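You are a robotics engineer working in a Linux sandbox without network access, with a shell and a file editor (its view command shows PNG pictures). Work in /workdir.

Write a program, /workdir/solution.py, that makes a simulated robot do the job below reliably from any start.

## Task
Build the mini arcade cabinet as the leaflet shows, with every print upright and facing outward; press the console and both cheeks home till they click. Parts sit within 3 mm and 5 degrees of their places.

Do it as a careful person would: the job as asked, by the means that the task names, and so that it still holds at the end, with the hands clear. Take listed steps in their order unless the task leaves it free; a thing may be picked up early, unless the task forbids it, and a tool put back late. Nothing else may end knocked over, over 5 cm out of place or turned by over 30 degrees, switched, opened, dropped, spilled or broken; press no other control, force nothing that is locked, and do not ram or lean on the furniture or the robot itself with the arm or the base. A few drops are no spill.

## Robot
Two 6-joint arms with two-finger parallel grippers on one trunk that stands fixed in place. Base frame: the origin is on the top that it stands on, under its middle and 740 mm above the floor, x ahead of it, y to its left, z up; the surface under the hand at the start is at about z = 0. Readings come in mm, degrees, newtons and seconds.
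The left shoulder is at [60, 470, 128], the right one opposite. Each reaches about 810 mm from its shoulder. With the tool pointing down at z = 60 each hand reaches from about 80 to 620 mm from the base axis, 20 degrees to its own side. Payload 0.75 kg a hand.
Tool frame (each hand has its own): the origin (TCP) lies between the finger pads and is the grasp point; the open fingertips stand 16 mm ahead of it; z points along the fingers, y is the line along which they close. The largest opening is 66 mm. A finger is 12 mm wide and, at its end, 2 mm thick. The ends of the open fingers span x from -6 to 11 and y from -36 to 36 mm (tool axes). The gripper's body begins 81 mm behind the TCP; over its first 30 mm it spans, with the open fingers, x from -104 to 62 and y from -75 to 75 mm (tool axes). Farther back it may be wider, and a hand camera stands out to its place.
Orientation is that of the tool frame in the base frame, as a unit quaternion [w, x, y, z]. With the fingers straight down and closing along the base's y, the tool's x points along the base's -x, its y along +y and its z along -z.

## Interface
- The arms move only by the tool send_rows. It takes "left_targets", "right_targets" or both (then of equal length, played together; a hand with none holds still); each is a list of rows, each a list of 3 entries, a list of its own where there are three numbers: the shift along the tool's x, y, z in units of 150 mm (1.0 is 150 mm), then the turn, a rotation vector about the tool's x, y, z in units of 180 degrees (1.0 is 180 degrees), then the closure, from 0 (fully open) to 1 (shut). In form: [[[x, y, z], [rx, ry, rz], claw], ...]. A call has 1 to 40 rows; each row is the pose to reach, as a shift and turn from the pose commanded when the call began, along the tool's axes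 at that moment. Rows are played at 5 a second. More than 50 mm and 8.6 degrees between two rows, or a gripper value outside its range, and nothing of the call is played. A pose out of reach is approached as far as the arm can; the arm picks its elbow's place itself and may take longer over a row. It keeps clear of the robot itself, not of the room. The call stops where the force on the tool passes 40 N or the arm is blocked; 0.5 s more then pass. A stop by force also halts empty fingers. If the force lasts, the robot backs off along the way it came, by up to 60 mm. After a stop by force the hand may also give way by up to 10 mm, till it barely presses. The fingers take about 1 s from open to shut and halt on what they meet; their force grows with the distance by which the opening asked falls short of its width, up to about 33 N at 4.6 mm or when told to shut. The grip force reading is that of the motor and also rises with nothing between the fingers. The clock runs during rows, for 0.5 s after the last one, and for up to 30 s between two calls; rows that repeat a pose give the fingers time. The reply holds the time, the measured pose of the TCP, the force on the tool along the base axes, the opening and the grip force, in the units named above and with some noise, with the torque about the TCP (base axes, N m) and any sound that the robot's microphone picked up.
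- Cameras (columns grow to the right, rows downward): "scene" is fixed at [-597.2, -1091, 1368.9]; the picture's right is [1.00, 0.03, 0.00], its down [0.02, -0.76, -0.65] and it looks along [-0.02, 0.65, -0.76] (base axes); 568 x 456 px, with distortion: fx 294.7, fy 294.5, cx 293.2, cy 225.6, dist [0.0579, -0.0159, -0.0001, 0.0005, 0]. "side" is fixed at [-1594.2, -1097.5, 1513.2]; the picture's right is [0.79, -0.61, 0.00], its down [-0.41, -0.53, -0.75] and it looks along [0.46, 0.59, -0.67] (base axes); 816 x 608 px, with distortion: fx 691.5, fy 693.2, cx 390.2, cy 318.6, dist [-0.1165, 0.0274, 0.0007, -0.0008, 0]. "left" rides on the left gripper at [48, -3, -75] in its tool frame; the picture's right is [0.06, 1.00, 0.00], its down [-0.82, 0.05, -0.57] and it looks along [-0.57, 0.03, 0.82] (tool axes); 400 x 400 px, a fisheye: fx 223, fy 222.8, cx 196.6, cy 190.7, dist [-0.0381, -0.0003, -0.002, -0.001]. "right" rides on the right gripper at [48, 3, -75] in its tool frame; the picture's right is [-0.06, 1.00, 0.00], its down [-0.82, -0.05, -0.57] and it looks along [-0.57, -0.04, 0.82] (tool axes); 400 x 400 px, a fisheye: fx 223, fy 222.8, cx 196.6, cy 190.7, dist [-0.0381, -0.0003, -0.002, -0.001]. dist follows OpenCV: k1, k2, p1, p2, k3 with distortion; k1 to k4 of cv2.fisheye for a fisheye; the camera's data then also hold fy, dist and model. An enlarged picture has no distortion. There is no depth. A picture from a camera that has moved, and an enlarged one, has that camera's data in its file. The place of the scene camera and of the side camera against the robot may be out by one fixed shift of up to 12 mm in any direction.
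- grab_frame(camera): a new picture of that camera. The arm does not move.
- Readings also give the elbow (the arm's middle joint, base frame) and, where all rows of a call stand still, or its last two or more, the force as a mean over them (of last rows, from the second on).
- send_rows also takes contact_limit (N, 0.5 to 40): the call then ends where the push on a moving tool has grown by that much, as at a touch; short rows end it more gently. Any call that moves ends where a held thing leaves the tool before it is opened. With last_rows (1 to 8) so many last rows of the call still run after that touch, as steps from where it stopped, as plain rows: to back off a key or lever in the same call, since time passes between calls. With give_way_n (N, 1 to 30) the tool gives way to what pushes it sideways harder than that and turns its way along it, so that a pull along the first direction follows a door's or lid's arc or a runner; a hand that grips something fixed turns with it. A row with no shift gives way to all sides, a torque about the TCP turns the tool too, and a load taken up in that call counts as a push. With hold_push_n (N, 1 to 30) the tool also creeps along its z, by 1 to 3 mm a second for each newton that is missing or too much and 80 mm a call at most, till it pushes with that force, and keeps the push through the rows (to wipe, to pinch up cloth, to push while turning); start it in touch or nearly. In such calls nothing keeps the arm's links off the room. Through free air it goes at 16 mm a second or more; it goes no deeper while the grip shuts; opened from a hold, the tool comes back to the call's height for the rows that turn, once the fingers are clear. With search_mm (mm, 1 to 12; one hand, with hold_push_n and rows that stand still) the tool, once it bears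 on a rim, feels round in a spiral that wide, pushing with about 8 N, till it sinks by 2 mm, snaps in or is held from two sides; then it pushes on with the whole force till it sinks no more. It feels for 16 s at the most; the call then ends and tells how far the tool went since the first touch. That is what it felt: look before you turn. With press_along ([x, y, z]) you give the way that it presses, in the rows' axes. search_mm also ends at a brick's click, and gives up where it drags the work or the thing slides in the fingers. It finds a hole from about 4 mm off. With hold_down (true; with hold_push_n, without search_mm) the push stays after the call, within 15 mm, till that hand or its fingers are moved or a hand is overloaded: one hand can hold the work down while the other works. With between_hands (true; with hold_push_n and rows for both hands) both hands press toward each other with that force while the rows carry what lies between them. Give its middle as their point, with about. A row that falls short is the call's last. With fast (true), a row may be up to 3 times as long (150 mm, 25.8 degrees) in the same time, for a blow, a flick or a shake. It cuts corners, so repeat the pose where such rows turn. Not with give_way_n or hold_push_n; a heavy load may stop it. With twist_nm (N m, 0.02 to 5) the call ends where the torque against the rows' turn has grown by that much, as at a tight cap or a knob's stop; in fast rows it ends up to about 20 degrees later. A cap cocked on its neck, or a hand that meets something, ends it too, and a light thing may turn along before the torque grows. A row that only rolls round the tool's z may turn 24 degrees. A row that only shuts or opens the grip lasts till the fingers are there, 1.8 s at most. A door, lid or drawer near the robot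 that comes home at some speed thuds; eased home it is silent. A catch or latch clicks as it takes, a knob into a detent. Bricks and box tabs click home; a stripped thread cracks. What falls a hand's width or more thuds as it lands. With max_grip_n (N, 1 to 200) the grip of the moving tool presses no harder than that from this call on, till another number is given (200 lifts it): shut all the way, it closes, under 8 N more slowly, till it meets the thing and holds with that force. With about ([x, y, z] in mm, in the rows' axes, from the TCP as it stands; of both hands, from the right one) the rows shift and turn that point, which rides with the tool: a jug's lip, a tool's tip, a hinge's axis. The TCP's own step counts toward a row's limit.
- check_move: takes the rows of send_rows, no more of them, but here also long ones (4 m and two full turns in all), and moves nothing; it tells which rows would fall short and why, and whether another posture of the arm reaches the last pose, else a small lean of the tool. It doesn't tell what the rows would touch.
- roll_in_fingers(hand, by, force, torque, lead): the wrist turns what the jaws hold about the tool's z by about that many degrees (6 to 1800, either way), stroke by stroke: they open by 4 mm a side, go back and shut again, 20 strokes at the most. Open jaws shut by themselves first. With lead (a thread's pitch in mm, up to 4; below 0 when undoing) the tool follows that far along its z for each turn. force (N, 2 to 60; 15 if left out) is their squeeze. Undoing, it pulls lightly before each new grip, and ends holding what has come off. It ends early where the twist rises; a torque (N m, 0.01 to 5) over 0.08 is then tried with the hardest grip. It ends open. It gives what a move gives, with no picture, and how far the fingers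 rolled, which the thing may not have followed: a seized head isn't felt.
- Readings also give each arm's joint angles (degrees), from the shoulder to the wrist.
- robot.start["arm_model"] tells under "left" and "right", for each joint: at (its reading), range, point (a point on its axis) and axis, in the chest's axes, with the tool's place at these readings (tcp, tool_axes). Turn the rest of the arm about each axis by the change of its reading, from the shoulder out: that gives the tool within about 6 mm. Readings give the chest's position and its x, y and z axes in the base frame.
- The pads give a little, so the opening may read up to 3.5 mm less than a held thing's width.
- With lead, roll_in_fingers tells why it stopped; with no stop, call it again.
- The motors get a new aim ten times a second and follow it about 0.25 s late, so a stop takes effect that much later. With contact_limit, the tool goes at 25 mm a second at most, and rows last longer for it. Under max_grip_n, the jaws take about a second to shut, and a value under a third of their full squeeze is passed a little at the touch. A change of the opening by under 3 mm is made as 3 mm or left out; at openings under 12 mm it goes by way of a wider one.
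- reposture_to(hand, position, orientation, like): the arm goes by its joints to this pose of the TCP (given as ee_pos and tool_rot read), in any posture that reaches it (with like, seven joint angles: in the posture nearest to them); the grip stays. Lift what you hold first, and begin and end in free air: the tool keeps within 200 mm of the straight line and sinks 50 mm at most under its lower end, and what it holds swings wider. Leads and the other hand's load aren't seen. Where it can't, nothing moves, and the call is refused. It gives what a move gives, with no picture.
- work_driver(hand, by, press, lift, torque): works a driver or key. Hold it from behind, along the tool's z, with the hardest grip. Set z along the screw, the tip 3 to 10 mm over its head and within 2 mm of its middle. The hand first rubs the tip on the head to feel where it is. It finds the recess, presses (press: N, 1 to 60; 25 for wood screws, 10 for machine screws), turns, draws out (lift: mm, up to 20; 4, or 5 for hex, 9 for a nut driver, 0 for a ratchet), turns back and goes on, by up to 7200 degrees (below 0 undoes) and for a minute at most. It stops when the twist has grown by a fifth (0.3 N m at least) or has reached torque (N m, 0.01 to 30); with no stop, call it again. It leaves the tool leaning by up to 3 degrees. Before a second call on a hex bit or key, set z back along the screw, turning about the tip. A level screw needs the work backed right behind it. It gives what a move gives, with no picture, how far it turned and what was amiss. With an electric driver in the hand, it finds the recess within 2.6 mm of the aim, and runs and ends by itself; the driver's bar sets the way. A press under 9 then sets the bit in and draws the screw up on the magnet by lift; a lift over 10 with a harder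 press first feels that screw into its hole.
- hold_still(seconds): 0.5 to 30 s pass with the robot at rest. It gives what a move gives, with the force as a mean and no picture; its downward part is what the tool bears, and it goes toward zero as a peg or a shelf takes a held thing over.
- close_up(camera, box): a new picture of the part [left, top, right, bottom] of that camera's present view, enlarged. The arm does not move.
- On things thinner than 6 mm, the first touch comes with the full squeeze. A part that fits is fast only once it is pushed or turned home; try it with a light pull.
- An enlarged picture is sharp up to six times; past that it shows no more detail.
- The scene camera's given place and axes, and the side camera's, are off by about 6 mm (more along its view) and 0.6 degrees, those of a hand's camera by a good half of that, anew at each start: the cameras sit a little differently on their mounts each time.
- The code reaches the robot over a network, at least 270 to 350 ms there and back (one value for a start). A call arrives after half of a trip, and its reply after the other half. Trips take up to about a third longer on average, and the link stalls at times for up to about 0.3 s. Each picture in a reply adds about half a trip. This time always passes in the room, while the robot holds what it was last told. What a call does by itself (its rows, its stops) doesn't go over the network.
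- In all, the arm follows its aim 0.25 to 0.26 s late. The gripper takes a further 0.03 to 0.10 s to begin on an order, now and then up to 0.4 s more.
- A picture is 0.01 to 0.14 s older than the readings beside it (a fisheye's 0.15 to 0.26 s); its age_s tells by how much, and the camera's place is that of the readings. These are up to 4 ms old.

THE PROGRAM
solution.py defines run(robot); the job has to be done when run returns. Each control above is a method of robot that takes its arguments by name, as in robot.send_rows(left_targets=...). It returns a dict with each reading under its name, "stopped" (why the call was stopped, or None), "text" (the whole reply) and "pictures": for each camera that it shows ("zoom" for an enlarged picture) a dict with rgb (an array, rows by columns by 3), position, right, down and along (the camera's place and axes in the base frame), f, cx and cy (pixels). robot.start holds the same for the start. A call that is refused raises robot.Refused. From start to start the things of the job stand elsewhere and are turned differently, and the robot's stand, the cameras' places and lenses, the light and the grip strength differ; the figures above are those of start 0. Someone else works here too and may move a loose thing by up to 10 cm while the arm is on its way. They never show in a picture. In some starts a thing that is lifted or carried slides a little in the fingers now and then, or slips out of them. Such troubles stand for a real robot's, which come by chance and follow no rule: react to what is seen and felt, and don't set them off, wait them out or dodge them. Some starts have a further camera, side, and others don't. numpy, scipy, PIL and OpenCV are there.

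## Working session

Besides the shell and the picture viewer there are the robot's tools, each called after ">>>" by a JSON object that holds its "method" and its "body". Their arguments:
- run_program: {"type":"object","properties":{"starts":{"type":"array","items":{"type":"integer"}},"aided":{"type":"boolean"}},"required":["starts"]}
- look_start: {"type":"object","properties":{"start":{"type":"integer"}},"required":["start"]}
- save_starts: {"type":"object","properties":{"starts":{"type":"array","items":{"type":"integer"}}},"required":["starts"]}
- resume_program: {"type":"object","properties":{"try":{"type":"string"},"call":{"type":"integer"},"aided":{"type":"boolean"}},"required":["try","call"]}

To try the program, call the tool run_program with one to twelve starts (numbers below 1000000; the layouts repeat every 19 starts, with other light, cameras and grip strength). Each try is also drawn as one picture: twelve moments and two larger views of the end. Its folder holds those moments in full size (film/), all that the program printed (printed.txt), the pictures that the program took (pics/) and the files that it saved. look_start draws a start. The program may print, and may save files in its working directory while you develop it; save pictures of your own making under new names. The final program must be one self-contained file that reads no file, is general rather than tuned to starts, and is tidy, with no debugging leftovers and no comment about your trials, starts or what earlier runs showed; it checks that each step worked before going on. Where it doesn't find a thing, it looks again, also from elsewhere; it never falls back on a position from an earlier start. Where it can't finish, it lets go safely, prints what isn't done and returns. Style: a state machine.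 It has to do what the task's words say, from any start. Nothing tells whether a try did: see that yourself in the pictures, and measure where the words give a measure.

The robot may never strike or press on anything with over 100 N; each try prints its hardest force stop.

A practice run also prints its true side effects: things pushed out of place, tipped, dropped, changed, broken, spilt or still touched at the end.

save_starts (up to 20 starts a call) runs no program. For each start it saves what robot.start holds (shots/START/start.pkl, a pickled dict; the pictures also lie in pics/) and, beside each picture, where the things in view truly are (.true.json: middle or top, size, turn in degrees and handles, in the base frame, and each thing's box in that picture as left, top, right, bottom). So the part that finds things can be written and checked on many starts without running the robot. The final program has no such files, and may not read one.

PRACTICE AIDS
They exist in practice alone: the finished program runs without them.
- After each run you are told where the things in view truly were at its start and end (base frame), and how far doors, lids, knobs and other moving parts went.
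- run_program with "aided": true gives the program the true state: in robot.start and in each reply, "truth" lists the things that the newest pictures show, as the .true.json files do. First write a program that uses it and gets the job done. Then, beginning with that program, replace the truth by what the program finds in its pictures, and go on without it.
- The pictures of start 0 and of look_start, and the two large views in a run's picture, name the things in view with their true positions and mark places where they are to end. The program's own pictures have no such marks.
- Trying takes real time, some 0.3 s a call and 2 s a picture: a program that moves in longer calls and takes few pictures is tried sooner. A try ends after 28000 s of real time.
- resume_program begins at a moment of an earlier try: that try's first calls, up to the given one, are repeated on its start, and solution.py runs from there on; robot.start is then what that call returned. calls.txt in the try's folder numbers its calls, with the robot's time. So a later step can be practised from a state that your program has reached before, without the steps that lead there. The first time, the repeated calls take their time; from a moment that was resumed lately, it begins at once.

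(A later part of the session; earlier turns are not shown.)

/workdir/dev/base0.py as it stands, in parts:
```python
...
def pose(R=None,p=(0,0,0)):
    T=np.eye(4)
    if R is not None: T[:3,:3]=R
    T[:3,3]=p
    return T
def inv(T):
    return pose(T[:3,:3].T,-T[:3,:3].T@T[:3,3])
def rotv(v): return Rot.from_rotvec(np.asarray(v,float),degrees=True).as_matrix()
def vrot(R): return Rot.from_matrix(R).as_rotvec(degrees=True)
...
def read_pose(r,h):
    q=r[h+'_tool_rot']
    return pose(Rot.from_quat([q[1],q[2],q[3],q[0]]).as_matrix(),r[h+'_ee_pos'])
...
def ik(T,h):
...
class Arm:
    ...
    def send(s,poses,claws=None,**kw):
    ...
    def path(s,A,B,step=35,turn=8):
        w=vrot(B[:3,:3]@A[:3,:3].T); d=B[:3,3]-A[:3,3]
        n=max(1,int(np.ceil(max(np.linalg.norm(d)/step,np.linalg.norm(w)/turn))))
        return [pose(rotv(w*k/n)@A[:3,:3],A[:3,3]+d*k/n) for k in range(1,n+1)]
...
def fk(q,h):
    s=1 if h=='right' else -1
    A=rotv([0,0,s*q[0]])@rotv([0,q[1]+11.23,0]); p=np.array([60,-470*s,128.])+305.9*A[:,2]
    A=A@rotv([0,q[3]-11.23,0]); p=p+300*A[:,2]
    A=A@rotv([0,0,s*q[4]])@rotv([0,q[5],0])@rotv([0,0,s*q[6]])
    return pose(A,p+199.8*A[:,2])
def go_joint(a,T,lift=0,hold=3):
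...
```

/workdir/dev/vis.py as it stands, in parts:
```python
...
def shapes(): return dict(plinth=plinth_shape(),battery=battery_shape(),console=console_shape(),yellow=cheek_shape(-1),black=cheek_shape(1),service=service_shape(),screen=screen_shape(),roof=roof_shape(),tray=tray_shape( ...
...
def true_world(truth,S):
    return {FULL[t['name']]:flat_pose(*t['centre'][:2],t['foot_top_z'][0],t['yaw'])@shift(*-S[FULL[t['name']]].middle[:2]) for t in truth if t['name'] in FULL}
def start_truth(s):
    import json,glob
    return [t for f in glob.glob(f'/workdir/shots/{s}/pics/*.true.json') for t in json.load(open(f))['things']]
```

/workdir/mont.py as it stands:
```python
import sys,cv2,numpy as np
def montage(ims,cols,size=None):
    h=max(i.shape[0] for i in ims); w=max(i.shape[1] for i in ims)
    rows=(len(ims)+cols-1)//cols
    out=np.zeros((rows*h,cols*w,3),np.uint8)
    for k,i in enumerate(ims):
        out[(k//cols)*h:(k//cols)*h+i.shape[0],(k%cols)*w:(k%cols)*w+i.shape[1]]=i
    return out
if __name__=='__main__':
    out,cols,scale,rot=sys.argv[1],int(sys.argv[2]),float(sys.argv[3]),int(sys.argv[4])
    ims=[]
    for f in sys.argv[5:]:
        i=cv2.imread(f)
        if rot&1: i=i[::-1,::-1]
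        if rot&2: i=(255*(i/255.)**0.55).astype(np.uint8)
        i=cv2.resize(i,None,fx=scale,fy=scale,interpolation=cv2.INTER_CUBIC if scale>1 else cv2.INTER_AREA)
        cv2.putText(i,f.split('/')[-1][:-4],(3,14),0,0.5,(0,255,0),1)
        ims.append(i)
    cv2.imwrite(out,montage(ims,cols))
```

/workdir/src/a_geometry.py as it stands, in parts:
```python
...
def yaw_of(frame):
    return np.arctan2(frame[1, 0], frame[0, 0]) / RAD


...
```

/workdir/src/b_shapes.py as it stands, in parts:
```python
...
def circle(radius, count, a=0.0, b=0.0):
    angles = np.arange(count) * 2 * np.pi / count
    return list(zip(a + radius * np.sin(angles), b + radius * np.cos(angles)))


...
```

View /workdir/start0/pics/000_side.png

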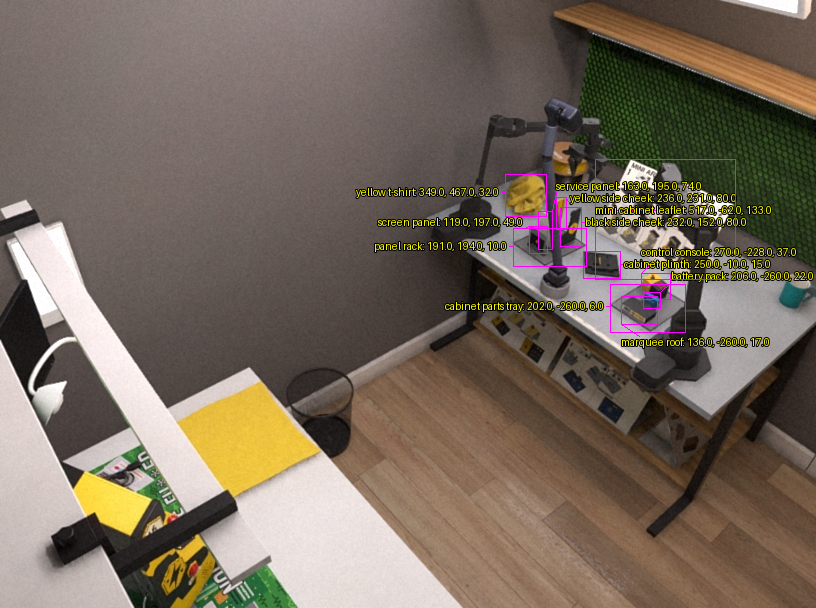

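```bash
cd /workdir && ls v | head -50; export OMP_NUM_THREADS=1; python -c "
import sys; sys.path.insert(0,'dev')
exec(open('dev/vis.py').read())
S=shapes()
for s in range(19):
    W=true_world(start_truth(s),S)
    t={x['name']:x for x in start_truth(s)}
    lf=[v for k,v in t.items() if 'leaf' in k]
    print(s,' '.join(f'{k[:4]}({W[k][0,3]:.0f},{W[k][1,3]:.0f},{W[k][2,3]:.0f};{yaw_of(W[k]):.0f})' for k in ('plinth','rack','tray','battery','console','roof') if k in W), lf[0]['centre'][:2] if lf else '', lf[0]['yaw'] if lf else '')
print(set(x['name'] for s in range(19) for x in start_truth(s)))
"; python mont.py v/a.png 4 1 3 shots/0/pics/*left.png shots/0/pics/*right.png shots/3/pics/*left.png shots/3/pics/*right.png shots/7/pics/*left.png shots/7/pics/*right.png shots/12/pics/*left.png shots/12/pics/*right.png
```

```text
a.png
b.png
0 plin(250,-10,0;42) rack(191,194,0;-93) tray(202,-260,0;-90) batt(206,-260,5;-90) cons(270,-228,5;-106) roof(136,-260,5;-90) [517.0, -62.0] -85.0
1 plin(185,-29,0;-18) rack(198,190,0;-96) tray(200,-260,0;-90) batt(204,-260,5;-90) cons(272,-260,5;-90) roof(134,-260,5;-90) [520.0, -25.0] -87.0
2 plin(255,78,0;154) rack(198,284,0;-81) tray(200,-160,0;-90) batt(204,-160,5;-90) cons(272,-160,5;-90) roof(134,-160,5;-90) [501.0, 61.0] -99.0
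3 plin(216,-28,0;-162) rack(201,191,0;-86) tray(221,-289,0;-89) batt(225,-288,5;-89) cons(293,-287,5;-89) roof(48,-211,0;-109) [509.0, 0.0] -99.0
4 plin(267,11,0;177) rack(195,232,0;-91) tray(231,-215,0;-78) batt(235,-214,5;-78) cons(302,-199,5;-78) roof(31,-180,0;109) [535.0, 40.0] -96.0
5 plin(236,5,0;18) rack(200,200,0;-90) tray(200,-260,0;-90) batt(204,-260,5;-90) cons(272,-260,5;-90) roof(134,-260,5;-90) [537.0, -47.0] -82.0
6 plin(163,-6,0;156) rack(190,199,0;-86) tray(200,-260,0;-90) batt(204,-260,5;-90) cons(272,-260,5;-90) roof(134,-260,5;-90) [491.0, -44.0] -74.0
7 plin(242,-30,0;-98) rack(185,200,0;-103) tray(185,-267,0;-98) batt(240,-301,5;-38) cons(352,-205,0;84) roof(120,-258,5;-98) [537.0, -72.0] -99.0
8 plin(265,-25,0;8) rack(203,209,0;-90) tray(200,-260,0;-90) batt(213,-316,6;-111) cons(360,-205,0;63) roof(23,-262,0;-108) [523.0, -68.0] -93.0
9 plin(176,-27,0;37) rack(185,187,0;-91) tray(200,-260,0;-90) batt(204,-260,5;-90) cons(266,-250,5;61) roof(29,-229,0;98) [494.0, -48.0] -110.0
10 plin(173,-40,0;-100) rack(197,170,0;-81) tray(200,-260,0;-90) batt(204,-260,5;-90) cons(32,-235,0;-4) roof(134,-260,5;-90) [519.0, -47.0] -76.0
11 plin(154,-60,0;154) rack(185,209,0;-90) tray(218,-267,0;-81) batt(221,-266,5;-81) cons(289,-255,5;-81) roof(10,-266,0;-86) [511.0, -4.0] -105.0
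12 plin(221,-26,0;157) rack(197,185,0;-85) tray(200,-260,0;-90) batt(148,-314,5;-102) cons(272,-260,5;-90) roof(37,-211,0;86) [498.0, -52.0] -81.0
13 plin(194,-24,0;129) rack(184,198,0;-103) tray(200,-260,0;-90) batt(204,-260,5;-90) cons(348,-206,0;-97) roof(134,-260,5;-90) [523.0, 10.0] -83.0
14 plin(202,-17,0;-92) rack(200,204,0;-84) tray(225,-276,0;-98) batt(233,-231,5;21) cons(296,-286,5;-98) roof(24,-213,0;8) [515.0, -70.0] -73.0
15 plin(174,9,0;-40) rack(200,250,0;-90) tray(200,-210,0;-90) batt(204,-210,5;-90) cons(272,-210,5;-90) roof(134,-210,5;-90) [549.0, 15.0] -102.0
16 plin(200,-36,0;2) rack(190,178,0;-84) tray(200,-260,0;-90) batt(204,-260,5;-90) cons(272,-260,5;-90) roof(134,-260,5;-90) [492.0, -76.0] -86.0
17 plin(261,-31,0;109) rack(200,200,0;-90) tray(199,-266,0;-90) batt(203,-266,5;-90) cons(281,-286,5;93) roof(133,-266,5;-90) [503.0, -17.0] -99.0
18 plin(185,30,0;150) rack(198,243,0;-91) tray(200,-210,0;-90) batt(204,-210,5;-90) cons(272,-180,5;-74) roof(134,-210,5;-90) [495.0, 37.0] -77.0
{'control console', 'yellow filament spool', 'panel rack', 'cabinet parts tray', 'yellow side cheek', 'mini cabinet leaflet', 'microswitch box', 'marquee roof', 'battery pack', 'screen panel', 'service panel', 'mini gamepad', 'yellow t-shirt', 'black side cheek', 'cabinet plinth', 'black filament spool', 'mug'}
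```

View /workdir/v/a.png

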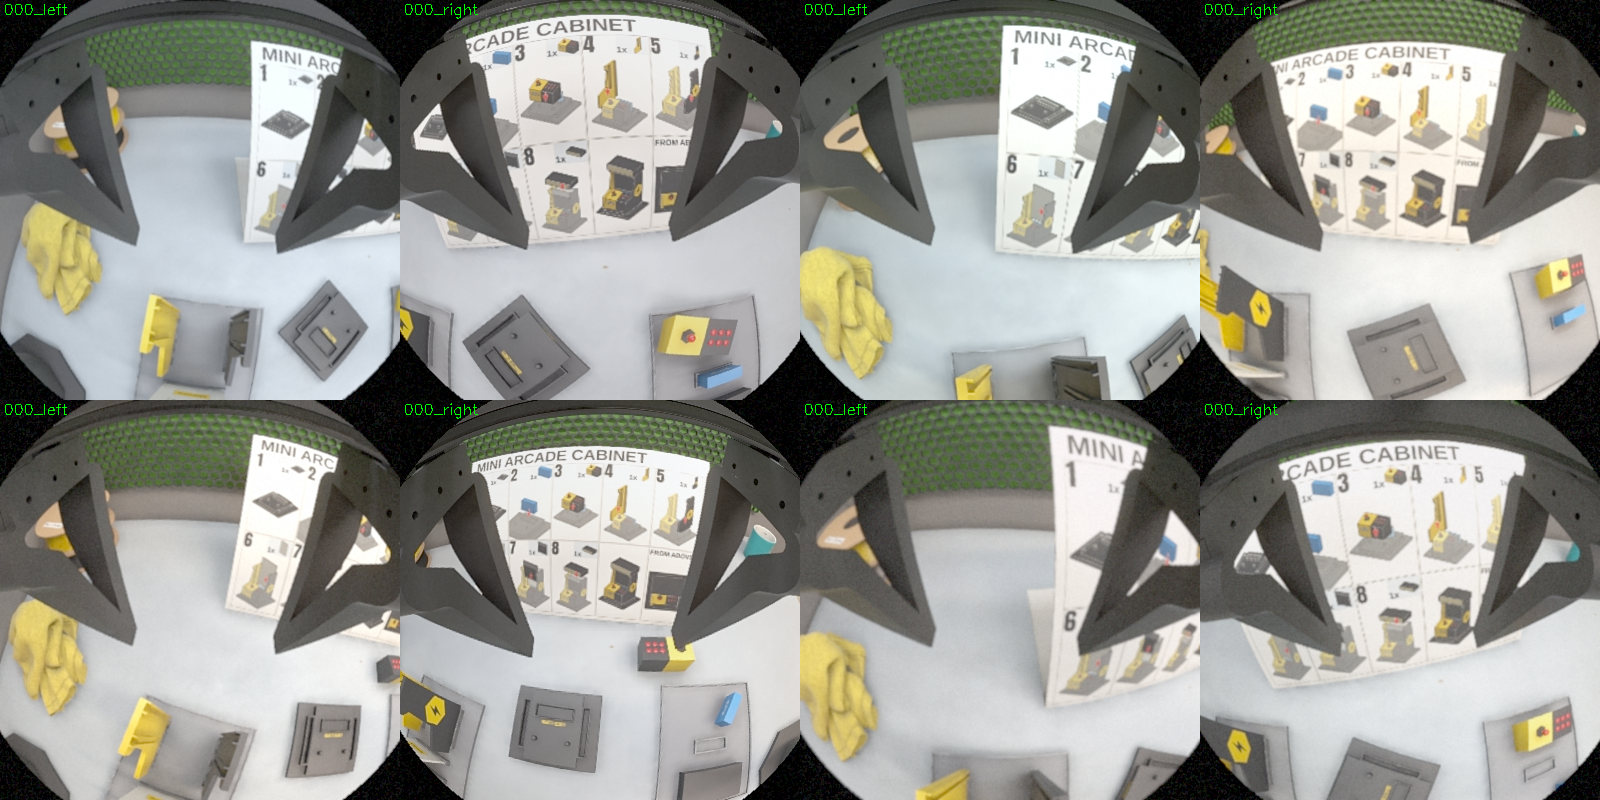

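```bash
cd /workdir && export OMP_NUM_THREADS=1 OPENBLAS_NUM_THREADS=1; cat > /tmp/fr.py <<'E'
exec(open('dev/base0.py').read())
np.set_printoptions(suppress=True,precision=2,linewidth=170)
J6=[0,1,3,4,5,6]
def jac(q,h):
    T=fk(q,h); J=[]
    for j in J6:
        d=np.zeros(7); d[j]=.01; B=fk(q+d,h); J.append(np.r_[(B[:3,3]-T[:3,3])/1000/np.radians(.01),vrot(B[:3,:3]@T[:3,:3].T)/.01])
    return np.array(J).T
for s in (5,15,17):
    log=pickle.load(open(f'runs/005_start{s}/calib.pkl','rb'))
    if s==5: print({k:v for k,v in log[0]['r'].items() if k!='truth'})
    for h in ('right','left'):
        E=[];Q=[];TT=[]
        for e in log:
            if e['hand']!=h or e['name']=='own': continue
            qc=ik(e['cmd'],h)[0]; q=ik(e['T'],h)[0]; r=e['r']
            tau=jac(q,h).T@np.r_[r[h+'_ft_force'],r[h+'_ft_torque']]
            E.append(qc-q);Q.append(q);TT.append(tau)
        E,Q,TT=map(np.array,(E,Q,TT)); D=np.diff(Q,axis=0); 
        out=[]
        for k,j in enumerate(J6):
            m=abs(D[:,j])>2; A=np.c_[np.sign(D[m,j]),np.ones(m.sum())]; c=np.linalg.lstsq(A,E[1:][m,j],rcond=None)[0]
            p=np.polyfit(np.radians(E[:,j]),TT[:,k],1)
            out.append(f'j{j}: db {c[0]:.2f} off {c[1]:.2f} res {np.std(A@c-E[1:][m,j]):.2f} K {-p[0]:.0f} r {np.corrcoef(E[:,j],TT[:,k])[0,1]:.2f} tau {np.mean(abs(TT[:,k])):.2f}')
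        print(s,h); print('\n'.join(out))
        if s==5 and h=='right': print(np.c_[D[:,J6],E[1:,J6],TT[1:]][:22])
E
python /tmp/fr.py
```

```text
{'stopped': None, 'text': "time: 4.6\nleft_ee_pos: [381.7, 399.8, 278.0]\nleft_tool_rot: [-0.002, 0.002, 1.0, -0.003]\nleft_ft_force: [4.8, -1.3, 2.4]\nleft_mean force: [5.18, -1.3, 1.72]\nleft_ft_torque: [0.05, -0.17, 0.04]\nleft_width: 65.9\nleft_grip_force: 0.1\nleft_joint angles: [12.1, -5.0, 0.0, 86.3, 0.4, 98.9, 11.9]\nleft_elbow: [91.9, 463.0, 432.1]\nright_ee_pos: [279.4, -50.6, 146.4]\nright_tool_rot: [-0.11, 0.141, 0.972, 0.149]\nright_ft_force: [7.2, 9.1, 0.7]\nright_mean force: [6.83, 8.9, 0.62]\nright_ft_torque: [-0.22, 0.08, 0.11]\nright_width: 65.9\nright_grip_force: 0.1\nright_joint angles: [54.5, 16.9, 0.0, 85.7, 20.5, 69.0, 64.9]\nright_elbow: [143.9, -353.1, 397.9]\nright joints allow a turn about the tool's z of: [110.0, -240.0]\nchest position: [-0.1, -0.0, 128.0]\nchest axes: [[1.0, 0.0, 0.0], [0.0, 1.0, 0.0], [0.0, 0.0, 1.0]]", 'time': 4.6, 'left_ee_pos': [381.7, 399.8, 278.0], 'left_tool_rot': [-0.002, 0.002, 1.0, -0.003], 'left_ft_force': [4.8, -1.3, 2.4], 'left_mean force': [5.18, -1.3, 1.72], 'left_ft_torque': [0.05, -0.17, 0.04], 'left_width': 65.9, 'left_grip_force': 0.1, 'left_joint angles': [12.1, -5.0, 0.0, 86.3, 0.4, 98.9, 11.9], 'left_elbow': [91.9, 463.0, 432.1], 'right_ee_pos': [279.4, -50.6, 146.4], 'right_tool_rot': [-0.11, 0.141, 0.972, 0.149], 'right_ft_force': [7.2, 9.1, 0.7], 'right_mean force': [6.83, 8.9, 0.62], 'right_ft_torque': [-0.22, 0.08, 0.11], 'right_width': 65.9, 'right_grip_force': 0.1, 'right_joint angles': [54.5, 16.9, 0.0, 85.7, 20.5, 69.0, 64.9], 'right_elbow': [143.9, -353.1, 397.9], "right joints allow a turn about the tool's z of": [110.0, -240.0], 'chest position':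 [-0.1, -0.0, 128.0], 'chest axes': [[1.0, 0.0, 0.0], [0.0, 1.0, 0.0], [0.0, 0.0, 1.0]]}
5 right
j0: db 0.01 off -0.13 res 0.28 K 0 r -0.00 tau 0.53
j1: db 0.55 off 0.02 res 0.37 K -16 r 0.31 tau 0.61
j3: db 0.33 off -0.15 res 0.42 K 180 r -0.68 tau 2.27
j4: db -0.05 off 0.26 res 0.37 K 2 r -0.05 tau 0.18
j5: db 0.11 off -0.01 res 0.23 K -153 r 0.42 tau 1.57
j6: db 0.28 off -0.27 res 0.42 K 1 r -0.25 tau 0.02
[[  5.98   0.03 -22.21 -10.03  23.13 -22.44  -0.05  -0.42  -0.56   0.13   0.29  -0.5    0.3    1.47   1.8    0.02   0.63   0.01]
 [-26.61 -14.48  53.98  45.64 -29.72 -99.46  -0.2   -0.21  -0.13   0.12  -0.12  -0.26  -1.01   0.72  -1.85   0.36  -1.33  -0.02]
 [ 16.89  36.78 -65.88 -26.29  34.21  31.81   0.13   0.1    0.26  -0.14  -0.32  -0.08   0.97   0.61   2.49  -0.16   2.16   0.01]
 [ 27.11 -46.15  78.28 -68.69 -76.76 -81.41   0.2   -0.57   0.07   1.39  -0.05  -1.36   0.02   0.27  -1.91  -0.11  -0.68   0.06]
 [-28.7   21.14 -48.17  65.23  59.35  51.51   0.03   0.7   -0.62   0.2    0.05   0.25   0.74   0.52   2.58  -0.32   1.58   0.  ]
 [ -0.52   0.82  -1.17  -0.03   0.61  -0.04  -0.05   0.67  -0.59   0.23   0.03  -0.09   0.85   0.48   2.79  -0.32   1.78   0.04]
 [  1.02  -0.     1.34  -0.02  -0.87   0.51   0.14  -0.88   0.33   0.23  -0.26   0.17  -1.24  -0.47  -3.12   0.23  -2.05  -0.  ]
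 [ -0.01   0.1   -1.35  -0.02   0.25   0.25   0.06   0.69  -0.76   0.19   0.2    0.18   1.21   0.65   2.96  -0.18   1.87  -0.02]
 [ -0.82  -0.28   1.49  -0.04  -0.11  -0.86  -0.16  -0.82   0.37   0.36   0.05  -0.26  -0.71   0.31  -2.54   0.18  -2.23   0.02]
 [  6.73  34.68 -47.27  -0.12  27.77   3.07   0.01   0.19   0.07   0.08  -0.    -0.29  -0.06   0.76   1.79  -0.22   1.82   0.  ]
 [  0.21 -41.1   57.3   -4.95 -43.6   37.01   0.27  -0.67   0.05  -0.3   -0.12   0.43  -1.49   0.16  -2.45  -0.04  -1.72   0.06]
 [ 23.23  23.92 -40.54 -34.12  34.31  49.18  -0.25   0.58  -0.88   0.18   0.23   0.01  -0.13   1.44   3.29   0.39   2.34  -0.01]
 [-14.29 -14.13  32.97  21.04 -29.8  -47.87  -0.24  -0.93   0.44   0.62  -0.19  -0.47  -0.31   0.05  -2.87  -0.03  -2.    -0.01]
 [ 10.05  18.98 -32.76 -16.83  27.39  19.82   0.09   0.44  -0.54   0.46   0.39   0.08  -0.56   1.2    3.36   0.1    2.54  -0.01]
 [ -3.06  -7.96  -4.88   8.34  10.88  19.5   -0.21  -1.42   0.21   0.39  -0.22   0.04   0.02   2.07   0.94  -0.06  -0.47  -0.02]
 [  4.97  -0.69  -1.26 -10.11  -0.81 100.61  -0.18  -0.83  -0.28   0.49   0.11  -0.36  -0.06   0.39  -1.42  -0.03  -1.76  -0.05]
 [ -0.33   0.01  -0.11   0.     0.02  -0.6   -0.54  -0.37  -0.95   0.49   0.28  -0.5    0.11   0.44  -0.44   0.05  -0.69   0.03]
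 [  0.98  -0.16   0.29  -0.01   0.05   1.09  -0.13  -1.1    0.26   0.48  -0.13  -0.12   0.24  -0.56  -3.28  -0.1   -3.04  -0.02]
 [ -0.33   0.53  -2.74   0.04   0.93  -0.59  -0.33   0.74  -0.99   0.38   0.44  -0.34  -0.17   1.88   3.48   0.27   2.52   0.01]
 [ -0.2   -1.54   4.37  -0.    -1.65  -0.01  -0.47  -1.45   0.88   0.52  -0.43  -0.2    0.23  -1.09  -3.77  -0.17  -3.13  -0.  ]
 [-27.24  15.61  -5.01  40.5   -0.55  39.86   0.01   0.18   0.3    0.27  -0.25  -0.28   1.11   1.09   2.67  -0.35   2.37  -0.01]
 [ -7.45 -28.76  62.72  20.11 -42.95 -75.09  -0.27  -0.91   0.86   0.58  -0.45  -0.45  -0.82   0.86  -1.96   0.36  -1.48  -0.03]]
5 left
j0: db 0.09 off -0.24 res 0.24 K -20 r 0.15 tau 0.40
j1: db 0.60 off -0.79 res 0.33 K -17 r 0.25 tau 0.78
j3: db -0.03 off 0.40 res 0.59 K 50 r -0.22 tau 2.28
j4: db 0.08 off 0.68 res 0.17 K -4 r 0.12 tau 0.11
j5: db -0.06 off -0.21 res 0.36 K 28 r -0.09 tau 1.67
j6: db 0.12 off -0.26 res 0.27 K 2 r -0.32 tau 0.02
15 right
j0: db 0.04 off -0.03 res 0.24 K -12 r 0.08 tau 0.46
j1: db 0.42 off 0.30 res 0.22 K -16 r 0.43 tau 0.36
j3: db 0.34 off -0.40 res 0.25 K 243 r -0.83 tau 2.12
j4: db -0.18 off 0.09 res 0.37 K -5 r 0.12 tau 0.22
j5: db 0.04 off 0.18 res 0.26 K -92 r 0.29 tau 1.26
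j6: db 0.16 off -0.05 res 0.55 K 1 r -0.35 tau 0.03
15 left
j0: db 0.02 off -0.00 res 0.37 K 0 r -0.00 tau 0.60
j1: db 0.36 off -0.48 res 0.57 K -20 r 0.34 tau 0.68
j3: db 0.21 off 0.13 res 0.50 K 122 r -0.46 tau 2.61
j4: db -0.03 off 0.48 res 0.34 K 15 r -0.29 tau 0.22
j5: db 0.08 off -0.22 res 0.32 K -77 r 0.23 tau 1.81
j6: db 0.24 off -0.05 res 0.41 K 1 r -0.30 tau 0.02
17 right
j0: db -0.21 off 0.16 res 0.77 K 2 r -0.07 tau 0.35
j1: db 0.42 off 0.17 res 0.34 K -16 r 0.34 tau 0.40
j3: db 0.35 off -0.28 res 0.23 K 243 r -0.83 tau 2.04
j4: db -0.14 off -0.01 res 0.55 K 3 r -0.16 tau 0.13
j5: db 0.30 off -0.03 res 0.37 K -41 r 0.21 tau 1.22
j6: db -0.14 off 0.04 res 0.84 K 0 r -0.10 tau 0.03
17 left
j0: db -0.00 off -0.13 res 0.20 K -10 r 0.06 tau 0.46
j1: db 0.60 off -0.11 res 0.29 K -17 r 0.26 tau 0.68
j3: db 0.42 off -0.10 res 0.27 K 219 r -0.70 tau 2.52
j4: db 0.04 off 0.45 res 0.30 K 10 r -0.25 tau 0.13
j5: db 0.11 off -0.01 res 0.21 K -120 r 0.29 tau 1.74
j6: db 0.16 off -0.16 res 0.35 K 1 r -0.17 tau 0.02
```

```bash
cd /workdir && export OMP_NUM_THREADS=1 OPENBLAS_NUM_THREADS=1; cat > /tmp/fr.py <<'E'
exec(open('dev/base0.py').read())
from scipy.optimize import least_squares
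np.set_printoptions(suppress=True,precision=2,linewidth=170)
J6=[0,1,3,4,5,6]
def jac(q,h):
    T=fk(q,h); J=[]
    for j in J6:
        d=np.zeros(7); d[j]=.01; B=fk(q+d,h); J.append(np.r_[(B[:3,3]-T[:3,3])/1000/np.radians(.01),vrot(B[:3,:3]@T[:3,:3].T)/.01])
    return np.array(J).T
for s in (5,15,17):
    log=pickle.load(open(f'runs/005_start{s}/calib.pkl','rb')); st=pickle.load(open(f'shots/{s}/start.pkl','rb'))
    for h in ('right','left'):
        L=[e for e in log if e['hand']==h and e['name']!='own']; T0=read_pose(st,h)
        Q=np.array([ik(e['T'],h)[0][J6] for e in L]); D=np.diff(Q,axis=0); m=abs(D)>.5
        def errs(x):
            E=T0@pose(rotv(x[3:6]),x[:3])@inv(T0)
            return np.array([ik(E@e['cmd'],h)[0][J6] for e in L])-Q
        f=lambda x:(errs(x)[1:]-np.sign(D)*x[6:12])[m]
        r=least_squares(f,np.zeros(12),loss='soft_l1',f_scale=.1); E=errs(r.x)
        print(s,h,'E',r.x[:6],'T0 rot',vrot(T0[:3,:3].T@np.diag([-1.,1,-1])),'db',r.x[6:],'res',np.array([np.std((E[1:]-np.sign(D)*r.x[6:])[m[:,k],k]) for k in range(6)]))
        if s==5 and h=='right':
            TT=np.array([jac(ik(e['T'],h)[0],h).T@np.r_[e['r'][h+'_ft_force'],e['r'][h+'_ft_torque']] for e in L])
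            print(np.c_[D,E[1:],TT[1:]][:22])
E
python /tmp/fr.py
```

```text
5 right E [-0.05  0.16 -2.91 -0.34 -0.46  0.03] T0 rot [-0.69 -0.46  0.23] db [0.08 0.46 0.38 0.09 0.19 0.21] res [0.17 0.41 0.33 0.2  0.21 0.23]
[[  5.98   0.03 -22.21 -10.03  23.13 -22.44   0.08  -0.76  -0.54  -0.11   0.07  -0.42   0.3    1.47   1.8    0.02   0.63   0.01]
 [-26.61 -14.48  53.98  45.64 -29.72 -99.46  -0.18  -0.47  -0.19   0.27  -0.28  -0.47  -1.01   0.72  -1.85   0.36  -1.33  -0.02]
 [ 16.89  36.78 -65.88 -26.29  34.21  31.81   0.16  -0.15  -0.    -0.27  -0.38  -0.05   0.97   0.61   2.49  -0.16   2.16   0.01]
 [ 27.11 -46.15  78.28 -68.69 -76.76 -81.41   0.28  -0.65   0.03  -0.06  -0.11  -0.09   0.02   0.27  -1.91  -0.11  -0.68   0.06]
 [-28.7   21.14 -48.17  65.23  59.35  51.51   0.08   0.38  -0.68   0.09  -0.15   0.25   0.74   0.52   2.58  -0.32   1.58   0.  ]
 [ -0.52   0.82  -1.17  -0.03   0.61  -0.04   0.01   0.35  -0.65   0.13  -0.17  -0.09   0.85   0.48   2.79  -0.32   1.78   0.04]
 [  1.02  -0.     1.34  -0.02  -0.87   0.51   0.2   -1.2    0.27   0.11  -0.47   0.18  -1.24  -0.47  -3.12   0.23  -2.05  -0.  ]
 [ -0.01   0.1   -1.35  -0.02   0.25   0.25   0.11   0.37  -0.81   0.07  -0.     0.19   1.21   0.65   2.96  -0.18   1.87  -0.02]
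 [ -0.82  -0.28   1.49  -0.04  -0.11  -0.86  -0.1   -1.15   0.32   0.26  -0.16  -0.26  -0.71   0.31  -2.54   0.18  -2.23   0.02]
 [  6.73  34.68 -47.27  -0.12  27.77   3.07   0.04   0.07  -0.43  -0.08   0.06  -0.21  -0.06   0.76   1.79  -0.22   1.82   0.  ]
 [  0.21 -41.1   57.3   -4.95 -43.6   37.01   0.35  -0.96   0.02  -0.5   -0.37   0.49  -1.49   0.16  -2.45  -0.04  -1.72   0.06]
 [ 23.23  23.92 -40.54 -34.12  34.31  49.18  -0.14   0.39  -0.99  -0.2    0.13   0.13  -0.13   1.44   3.29   0.39   2.34  -0.01]
 [-14.29 -14.13  32.97  21.04 -29.8  -47.87  -0.16  -1.18   0.35   0.33  -0.38  -0.33  -0.31   0.05  -2.87  -0.03  -2.    -0.01]
 [ 10.05  18.98 -32.76 -16.83  27.39  19.82   0.17   0.27  -0.74   0.12   0.34   0.19  -0.56   1.2    3.36   0.1    2.54  -0.01]
 [ -3.06  -7.96  -4.88   8.34  10.88  19.5   -0.07  -1.7    0.2    0.06  -0.39   0.13   0.02   2.07   0.94  -0.06  -0.47  -0.02]
 [  4.97  -0.69  -1.26 -10.11  -0.81 100.61  -0.    -1.1   -0.25   0.11  -0.06  -0.24  -0.06   0.39  -1.42  -0.03  -1.76  -0.05]
 [ -0.33   0.01  -0.11   0.     0.02  -0.6   -0.37  -0.64  -0.93   0.12   0.12  -0.38   0.11   0.44  -0.44   0.05  -0.69   0.03]
 [  0.98  -0.16   0.29  -0.01   0.05   1.09   0.05  -1.38   0.29   0.1   -0.3    0.01   0.24  -0.56  -3.28  -0.1   -3.04  -0.02]
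 [ -0.33   0.53  -2.74   0.04   0.93  -0.59  -0.16   0.47  -0.97   0.01   0.27  -0.22  -0.17   1.88   3.48   0.27   2.52   0.01]
 [ -0.2   -1.54   4.37  -0.    -1.65  -0.01  -0.29  -1.73   0.91   0.15  -0.6   -0.07   0.23  -1.09  -3.77  -0.17  -3.13  -0.  ]
 [-27.24  15.61  -5.01  40.5   -0.55  39.86   0.04  -0.05  -0.02   0.15  -0.29  -0.25   1.11   1.09   2.67  -0.35   2.37  -0.01]
 [ -7.45 -28.76  62.72  20.11 -42.95 -75.09  -0.24  -1.18   0.74   0.62  -0.62  -0.56  -0.82   0.86  -1.96   0.36  -1.48  -0.03]]
5 left E [-0.7  -1.38 -0.58 -0.56 -0.5  -0.03] T0 rot [ 0.46 -0.69 -0.23] db [0.05 0.66 0.29 0.05 0.04 0.09] res [0.17 0.28 0.49 0.16 0.29 0.2 ]
15 right E [ 0.25 -0.84 -1.44 -0.25 -0.2   0.06] T0 rot [-0.92 -0.46  0.34] db [ 0.11  0.37  0.31 -0.04  0.05  0.15] res [0.18 0.3  0.25 0.33 0.22 0.39]
15 left E [ 0.51  0.13 -2.79  0.06 -0.6  -0.1 ] T0 rot [ 0.34 -0.69  0.  ] db [0.13 0.2  0.3  0.12 0.14 0.15] res [0.29 0.6  0.46 0.15 0.28 0.31]
17 right E [ 0.02 -1.   -5.33 -0.59 -0.63  0.03] T0 rot [-0.69 -0.46  0.23] db [0.14 0.44 0.33 0.23 0.21 0.15] res [0.27 0.39 0.23 0.28 0.18 0.36]
17 left E [-0.58 -0.45 -1.27 -0.03 -0.48 -0.03] T0 rot [ 0.69 -0.69 -0.23] db [0.04 0.58 0.37 0.07 0.11 0.18] res [0.19 0.3  0.22 0.2  0.18 0.27]
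```

```bash
cd /workdir && cat > dev/e4.py <<'E'
def run(robot):
    np.set_printoptions(suppress=True,precision=2,linewidth=150)
    L=Arm(robot,'left'); R=Arm(robot,'right'); log=[]
    D=np.diag([-1.,1,-1])
    go_joint(R,pose(D,(330,-380,250)))
    def rec(tag): log.append(dict(tag=tag,cmd=L.cmd.copy(),T=L.T.copy(),r={k:v for k,v in L.last.items() if k!='pictures'}))
    for n,T in enumerate((pose(rotv([0,0,-74])@D,(220,0,200)),pose(rotv([0,0,-74])@rotv([0,-35,0])@D,(220,0,280)))):
        go_joint(L,pose(T[:3,:3],(280,60,250)))
        q=Rot.from_matrix(T[:3,:3]).as_quat()
        r=robot.reposture_to(hand='left',position=T[:3,3].tolist(),orientation=[q[3],q[0],q[1],q[2]],like=ik(T,'left')[0].tolist())
        if n==0: print(r['text'])
        L.cmd=T.copy(); L.last=r; L.T=read_pose(r,'left'); rec(f'{n} start')
        q0=ik(T,'left')[0]; s=np.array([1,1,0,1,1,-1,1.])
        for a in list(np.arange(0,2.01,.25))+list(np.arange(1.8,-1.3,-.2))+list(np.arange(-1,1.5,.2)):
            L.send([fk(q0+s*a,'left')]); rec(f'{n} ramp')
        r=robot.hold_still(seconds=2); L.last=r; L.T=read_pose(r,'left'); rec(f'{n} hold')
        for k in range(5):
            B=T.copy(); B[0,3]+=[0,0,0,.5,1][k]; qb=ik(B,'left')[0]
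            L.send([fk(qb-s*np.array([.8,2.5,0,2,.8,1,1])*f,'left') for f in (1,1,.6,.3,.1,0)]); rec(f'{n} rep')
        r=robot.hold_still(seconds=2); L.last=r; L.T=read_pose(r,'left'); rec(f'{n} hold')
        for k in range(8):
            B[2,3]-=2; L.send([B]); rec(f'{n} down')
    pickle.dump(log,open('fr.pkl','wb'))
E
cat dev/base0.py dev/e4.py > solution.py
```

```text
(no output)
```

>>> {"method": "run_program", "body": {"starts": [5], "aided": true}}

```text
start 5: the program crashed; ended at 50 s after 43 calls; force stops 0; side effects: none; picture: runs/006_start5/film.png
truly, at the start (base frame, mm): cabinet plinth middle [236.0, 5.0, 15.0], turned 18.0 degrees; battery pack middle [204.0, -260.0, 22.0], turned -90.0 degrees; service panel middle [172.0, 200.0, 74.0], turned -90.0 degrees; screen panel middle [128.0, 200.0, 49.0], turned -90.0 degrees; marquee roof middle [134.0, -260.0, 17.0], turned -90.0 degrees; control console middle [272.0, -260.0, 37.0], turned -90.0 degrees; yellow side cheek middle [243.0, 240.0, 80.0], turned -90.0 degrees; black side cheek middle [243.0, 160.0, 80.0], turned -90.0 degrees; mini cabinet leaflet middle [537.0, -47.0, 133.0], turned -82.0 degrees; panel rack middle [200.0, 200.0, 10.0], turned -90.0 degrees; yellow t-shirt middle [349.0, 467.0, 32.0], its own corners (two of the hem, then the upper outer ends) [[344.0, 546.0, 1.0], [353.0, 474.0, 1.0], [251.0, 418.0, 1.0], [426.0, 522.0, 1.0]], the middle of its top edge [327.0, 383.0, 5.0], 20% lying open; cabinet parts tray middle [200.0, -260.0, 6.0], turned -90.0 degrees; yellow filament spool middle [630.0, 501.0, 90.0], turned -105.0 degrees; black filament spool middle [630.0, 505.0, 30.0], turned -65.0 degrees
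truly, at the end (base frame, mm): cabinet plinth middle [236.0, 5.0, 15.0], turned 18.0 degrees; battery pack middle [204.0, -260.0, 22.0], turned -90.0 degrees; service panel middle [172.0, 200.0, 74.0], turned -90.0 degrees; screen panel middle [128.0, 200.0, 49.0], turned -90.0 degrees; marquee roof middle [134.0, -260.0, 17.0], turned -90.0 degrees; control console middle [272.0, -260.0, 37.0], turned -90.0 degrees; yellow side cheek middle [243.0, 240.0, 80.0], turned -90.0 degrees; black side cheek middle [243.0, 160.0, 80.0], turned -90.0 degrees; panel rack middle [200.0, 200.0, 10.0], turned -90.0 degrees; cabinet parts tray middle [200.0, -260.0, 6.0], turned -90.0 degrees; mini cabinet leaflet middle [537.0, -47.0, 133.0], turned -82.0 degrees; mug middle [640.0, -580.0, 48.0], turned -50.0 degrees
time: 7.8
left_ee_pos: [216.6, 0.7, 194.8]
left_tool_rot: [-0.007, 0.607, 0.795, 0.005]
left_ft_force: [-2.1, 5.9, -1.4]
left_ft_torque: [0.16, 0.01, 0.0]
left_width: 65.9
left_grip_force: 0.0
left_joint angles: [71.6, 29.7, 0.0, 53.6, -0.1, 97.8, -3.1]
left_elbow: [123.0, 280.1, 359.1]
right_ee_pos: [329.8, -380.3, 248.1]
right_tool_rot: [-0.005, 0.0, 1.0, 0.002]
right_ft_force: [5.3, 1.7, 2.7]
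right_ft_torque: [-0.13, 0.14, 0.0]
right_width: 65.9
right_grip_force: 0.2
right_joint angles: [18.2, -13.7, 0.0, 101.0, 0.4, 93.3, 18.1]
right_elbow: [47.1, -474.0, 433.9]
chest position: [-0.1, -0.0, 128.0]
chest axes: [[1.0, 0.0, 0.0], [0.0, 1.0, 0.0], [0.0, 0.0, 1.0]]
Traceback (most recent call last):
  File "solution.py", line 115, in run
    L.send([fk(qb-s*np.array([.8,2.5,0,2,.8,1,1])*f,'left') for f in (1,1,.6,.3,.1,0)]); rec(f'{n} rep')
    ~~~~~~^^^^^^^^^^^^^^^^^^^^^^^^^^^^^^^^^^^^^^^^^^^^^^^^^^^^^^^^^^^^^^^^^^^^^^^^^^^^^
  File "solution.py", line 45, in send
    r=s.robot.send_rows(**{s.h+'_targets':rows},**kw)
Refused: row 1 steps farther than a row can; nothing moved
```

```bash
cd /workdir && sed -i "s/for f in (1,1,.6,.3,.1,0)/for f in (0,1,1,.6,.3,.1,0)/" dev/e4.py && cat dev/base0.py dev/e4.py > solution.py && sed -i "/if n==0: print/d" solution.py
```

```text
(no output)
```

>>> {"method": "run_program", "body": {"starts": [5,15], "aided": true}}

```text
start 5: the program ran to its end; ended at 140 s after 111 calls; force stops 0; side effects: none; picture: runs/007_start5/film.png
truly, at the start (base frame, mm): cabinet plinth middle [236.0, 5.0, 15.0], turned 18.0 degrees; battery pack middle [204.0, -260.0, 22.0], turned -90.0 degrees; service panel middle [172.0, 200.0, 74.0], turned -90.0 degrees; screen panel middle [128.0, 200.0, 49.0], turned -90.0 degrees; marquee roof middle [134.0, -260.0, 17.0], turned -90.0 degrees; control console middle [272.0, -260.0, 37.0], turned -90.0 degrees; yellow side cheek middle [243.0, 240.0, 80.0], turned -90.0 degrees; black side cheek middle [243.0, 160.0, 80.0], turned -90.0 degrees; mini cabinet leaflet middle [537.0, -47.0, 133.0], turned -82.0 degrees; panel rack middle [200.0, 200.0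, 10.0], turned -90.0 degrees; yellow t-shirt middle [349.0, 467.0, 32.0], its own corners (two of the hem, then the upper outer ends) [[344.0, 546.0, 1.0], [353.0, 474.0, 1.0], [251.0, 418.0, 1.0], [426.0, 522.0, 1.0]], the middle of its top edge [327.0, 383.0, 5.0], 20% lying open; cabinet parts tray middle [200.0, -260.0, 6.0], turned -90.0 degrees; yellow filament spool middle [630.0, 501.0, 90.0], turned -105.0 degrees; black filament spool middle [630.0, 505.0, 30.0], turned -65.0 degrees
truly, at the end (base frame, mm): cabinet plinth middle [236.0, 5.0, 15.0], turned 18.0 degrees; battery pack middle [204.0, -260.0, 22.0], turned -90.0 degrees; service panel middle [172.0, 200.0, 74.0], turned -90.0 degrees; screen panel middle [128.0, 200.0, 49.0], turned -90.0 degrees; marquee roof middle [134.0, -260.0, 17.0], turned -90.0 degrees; control console middle [272.0, -260.0, 37.0], turned -90.0 degrees; yellow side cheek middle [243.0, 240.0, 80.0], turned -90.0 degrees; black side cheek middle [243.0, 160.0, 80.0], turned -90.0 degrees; cabinet parts tray middle [200.0, -260.0, 6.0], turned -90.0 degrees; panel rack middle [200.0, 200.0, 10.0], turned -90.0 degrees; mini cabinet leaflet middle [537.0, -47.0, 133.0], turned -82.0 degrees; mug middle [640.0, -580.0, 48.0], turned -50.0 degrees

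start 15: the program ran to its end; ended at 138 s after 111 calls; force stops 0; side effects: none; picture: runs/007_start15/film.png
truly, at the start (base frame, mm): cabinet plinth middle [174.0, 9.0, 15.0], turned -40.0 degrees; battery pack middle [204.0, -210.0, 22.0], turned -90.0 degrees; service panel middle [172.0, 250.0, 74.0], turned -90.0 degrees; screen panel middle [128.0, 250.0, 49.0], turned -90.0 degrees; marquee roof middle [134.0, -210.0, 17.0], turned -90.0 degrees; control console middle [272.0, -210.0, 37.0], turned -90.0 degrees; yellow side cheek middle [243.0, 290.0, 80.0], turned -90.0 degrees; black side cheek middle [243.0, 210.0, 80.0], turned -90.0 degrees; mini cabinet leaflet middle [549.0, 15.0, 133.0], turned -102.0 degrees; cabinet parts tray middle [200.0, -210.0, 6.0], turned -90.0 degrees; yellow t-shirt middle [349.0, 517.0, 32.0], its own corners (two of the hem, then the upper outer ends) [[345.0, 596.0, 1.0], [353.0, 524.0, 1.0], [251.0, 468.0, 1.0], [426.0, 572.0, 1.0]], the middle of its top edge [327.0, 433.0, 5.0], 20% lying open; panel rack middle [200.0, 250.0, 10.0], turned -90.0 degrees; yellow filament spool middle [630.0, 551.0, 90.0], turned -105.0 degrees
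truly, at the end (base frame, mm): cabinet plinth middle [174.0, 9.0, 15.0], turned -40.0 degrees; battery pack middle [204.0, -210.0, 22.0], turned -90.0 degrees; service panel middle [172.0, 250.0, 74.0], turned -90.0 degrees; screen panel middle [128.0, 250.0, 49.0], turned -90.0 degrees; marquee roof middle [134.0, -210.0, 17.0], turned -90.0 degrees; control console middle [272.0, -210.0, 37.0], turned -90.0 degrees; yellow side cheek middle [243.0, 290.0, 80.0], turned -90.0 degrees; black side cheek middle [243.0, 210.0, 80.0], turned -90.0 degrees; cabinet parts tray middle [200.0, -210.0, 6.0], turned -90.0 degrees; panel rack middle [200.0, 250.0, 10.0], turned -90.0 degrees; mini cabinet leaflet middle [549.0, 15.0, 133.0], turned -102.0 degrees; mug middle [640.0, -530.0, 48.0], turned -50.0 degrees
```

```bash
cd /workdir && export OMP_NUM_THREADS=1 OPENBLAS_NUM_THREADS=1; cat > /tmp/fr.py <<'E'
exec(open('dev/base0.py').read())
import glob
np.set_printoptions(suppress=True,precision=2,linewidth=170)
J6=[0,1,3,4,5,6]
im=np.full((4*260,6*260,3),255,np.uint8); row=0
for f in sorted(glob.glob('runs/007*/fr.pkl')):
    log=pickle.load(open(f,'rb'))
    for n in '01':
        L=[e for e in log if e['tag']==n+' ramp']; C=np.array([ik(e['cmd'],'left')[0][J6] for e in L]); Q=np.array([np.array(e['r']['left_joint angles'])[J6] for e in L])
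        for j in range(6):
            p=np.c_[130+j*260+55*(C[:,j]-C[0,j]),row*260+130-55*(Q[:,j]-C[0,j])].astype(np.int32)
            cv2.line(im,(j*260+20,row*260+240),(j*260+240,row*260+20),(200,200,200)); cv2.polylines(im,[p],False,(255,0,0)); [cv2.circle(im,tuple(a),2,(0,0,255),-1) for a in p]
        row+=1
        for e in log:
            if e['tag'][0]==n and 'ramp' not in e['tag'] and row<3: print(e['tag'],e['T'][:3,3]-e['cmd'][:3,3],np.array(e['r']['left_joint angles'])[J6]-ik(e['cmd'],'left')[0][J6],e['r']['left_ft_force'])
cv2.imwrite('v/a.png',im)
E
python /tmp/fr.py
```

```text
0 start [-3.6  1.6 -5.5] [ 0.4   0.12  0.86 -0.2   0.12 -0.  ] [-2.4, 6.6, -1.7]
0 hold [ 1.57  1.52 -4.11] [-0.2   0.22  0.56  0.   -0.08 -0.1 ] [-0.3, 1.6, 2.5]
0 rep [ 1.   1.1 -2.2] [-0.    0.32 -0.04 -0.2   0.32 -0.1 ] [1.0, -2.6, 3.9]
0 rep [ 1.1  0.5 -1.4] [-0.1   0.12  0.06 -0.2   0.12 -0.1 ] [0.2, -0.8, 3.4]
0 rep [ 0.   0.5 -3.5] [ 0.1   0.12  0.56 -0.3  -0.28  0.1 ] [0.6, -2.0, 4.9]
0 rep [ 1.2  0.2 -3.4] [-0.05  0.48 -0.17 -0.3   0.29  0.05] [1.8, -2.7, 4.2]
0 rep [ 3.   0.8 -3.1] [-0.39  0.23  0.31  0.   -0.24 -0.39] [1.6, -2.4, 3.1]
0 hold [ 2.9  0.9 -3.8] [-0.39  0.23  0.31  0.   -0.24 -0.39] [0.9, -1.8, 3.7]
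0 down [ 2.9  0.5 -2.8] [-0.39  0.3   0.   -0.   -0.01 -0.39] [0.7, -2.4, 4.1]
0 down [ 2.7  0.7 -4.5] [-0.39  0.37  0.21  0.    0.02 -0.39] [1.1, -4.7, 3.9]
0 down [ 2.7  0.5 -3.2] [-0.29  0.43 -0.18  0.    0.15 -0.29] [-0.1, 0.8, 2.1]
0 down [ 1.4  0.1 -2. ] [-0.09  0.59 -0.67 -0.1   0.67 -0.19] [0.6, -2.2, 4.3]
0 down [ 1.3 -0.3 -3.5] [-0.09  0.75 -0.54 -0.1   0.49 -0.19] [1.0, -4.0, 4.3]
0 down [ 1.5 -0.5 -2.8] [-0.09  0.8  -0.7  -0.1   0.61 -0.19] [1.4, -3.0, 3.8]
0 down [ 1.2  0.2 -6.5] [-0.09  0.84 -0.16 -0.1   0.32 -0.19] [1.4, -3.4, 2.8]
0 down [ 1.3 -0.  -5.8] [-0.09  0.88 -0.41 -0.    0.53 -0.19] [2.6, -6.0, 3.4]
1 start [-1.6  1.5 -9.5] [ 0.04  0.32  0.83  0.27  0.17 -0.47] [-2.3, 7.7, -4.1]
1 hold [ 1.75  1.05 -4.62] [-0.16  0.22  0.33 -0.33  0.07  0.03] [0.7, -0.8, 2.1]
1 rep [-0.5  0.6 -3.4] [ 0.14  0.12  0.23 -0.43  0.17  0.33] [0.5, 2.0, -0.4]
1 rep [ 1.4  1.3 -3.2] [-0.16  0.12  0.33 -0.13  0.17 -0.07] [0.0, -0.6, 4.8]
1 rep [-0.1  1.7 -1.9] [ 0.04 -0.08  0.33 -0.43  0.27  0.23] [1.0, -0.6, 3.8]
1 rep [ 1.2  1.  -2.7] [ 0.01  0.19  0.07 -0.48  0.26  0.11] [1.6, -1.0, 3.4]
1 rep [ 1.9  0.3 -3.5] [-0.22  0.36  0.01 -0.02  0.15 -0.01] [0.0, -1.4, 3.8]
1 hold [ 1.7  0.3 -4.6] [-0.22  0.36  0.21 -0.02  0.15 -0.01] [0.1, -0.5, 3.0]
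1 down [ 1.9 -0.1 -2.9] [-0.22  0.38 -0.1  -0.04  0.34  0.01] [0.8, -1.1, 4.3]
1 down [ 1.3 -0.  -4.1] [-0.12  0.41 -0.02 -0.05  0.23  0.03] [0.3, -1.6, 2.8]
1 down [ 1.1 -0.2 -4.4] [-0.12  0.43 -0.03  0.04  0.11  0.05] [0.3, -0.8, 3.4]
1 down [ 0.8 -0.5 -4.2] [-0.12  0.45 -0.03  0.03  0.2   0.17] [0.7, -2.8, 4.1]
1 down [ 0.7 -0.4 -4.6] [-0.02  0.56 -0.04  0.02  0.29  0.2 ] [0.8, -1.2, 2.9]
1 down [ 0.7 -0.4 -4.9] [-0.02  0.58  0.06  0.01  0.17  0.22] [0.3, -2.6, 3.8]
1 down [ 0.4 -0.3 -6.4] [-0.02  0.59  0.17 -0.    0.16  0.24] [1.3, -4.2, 3.6]
1 down [ 0.3 -0.1 -7. ] [-0.02  0.59  0.28 -0.01  0.04  0.26] [1.9, -3.6, 4.9]
```

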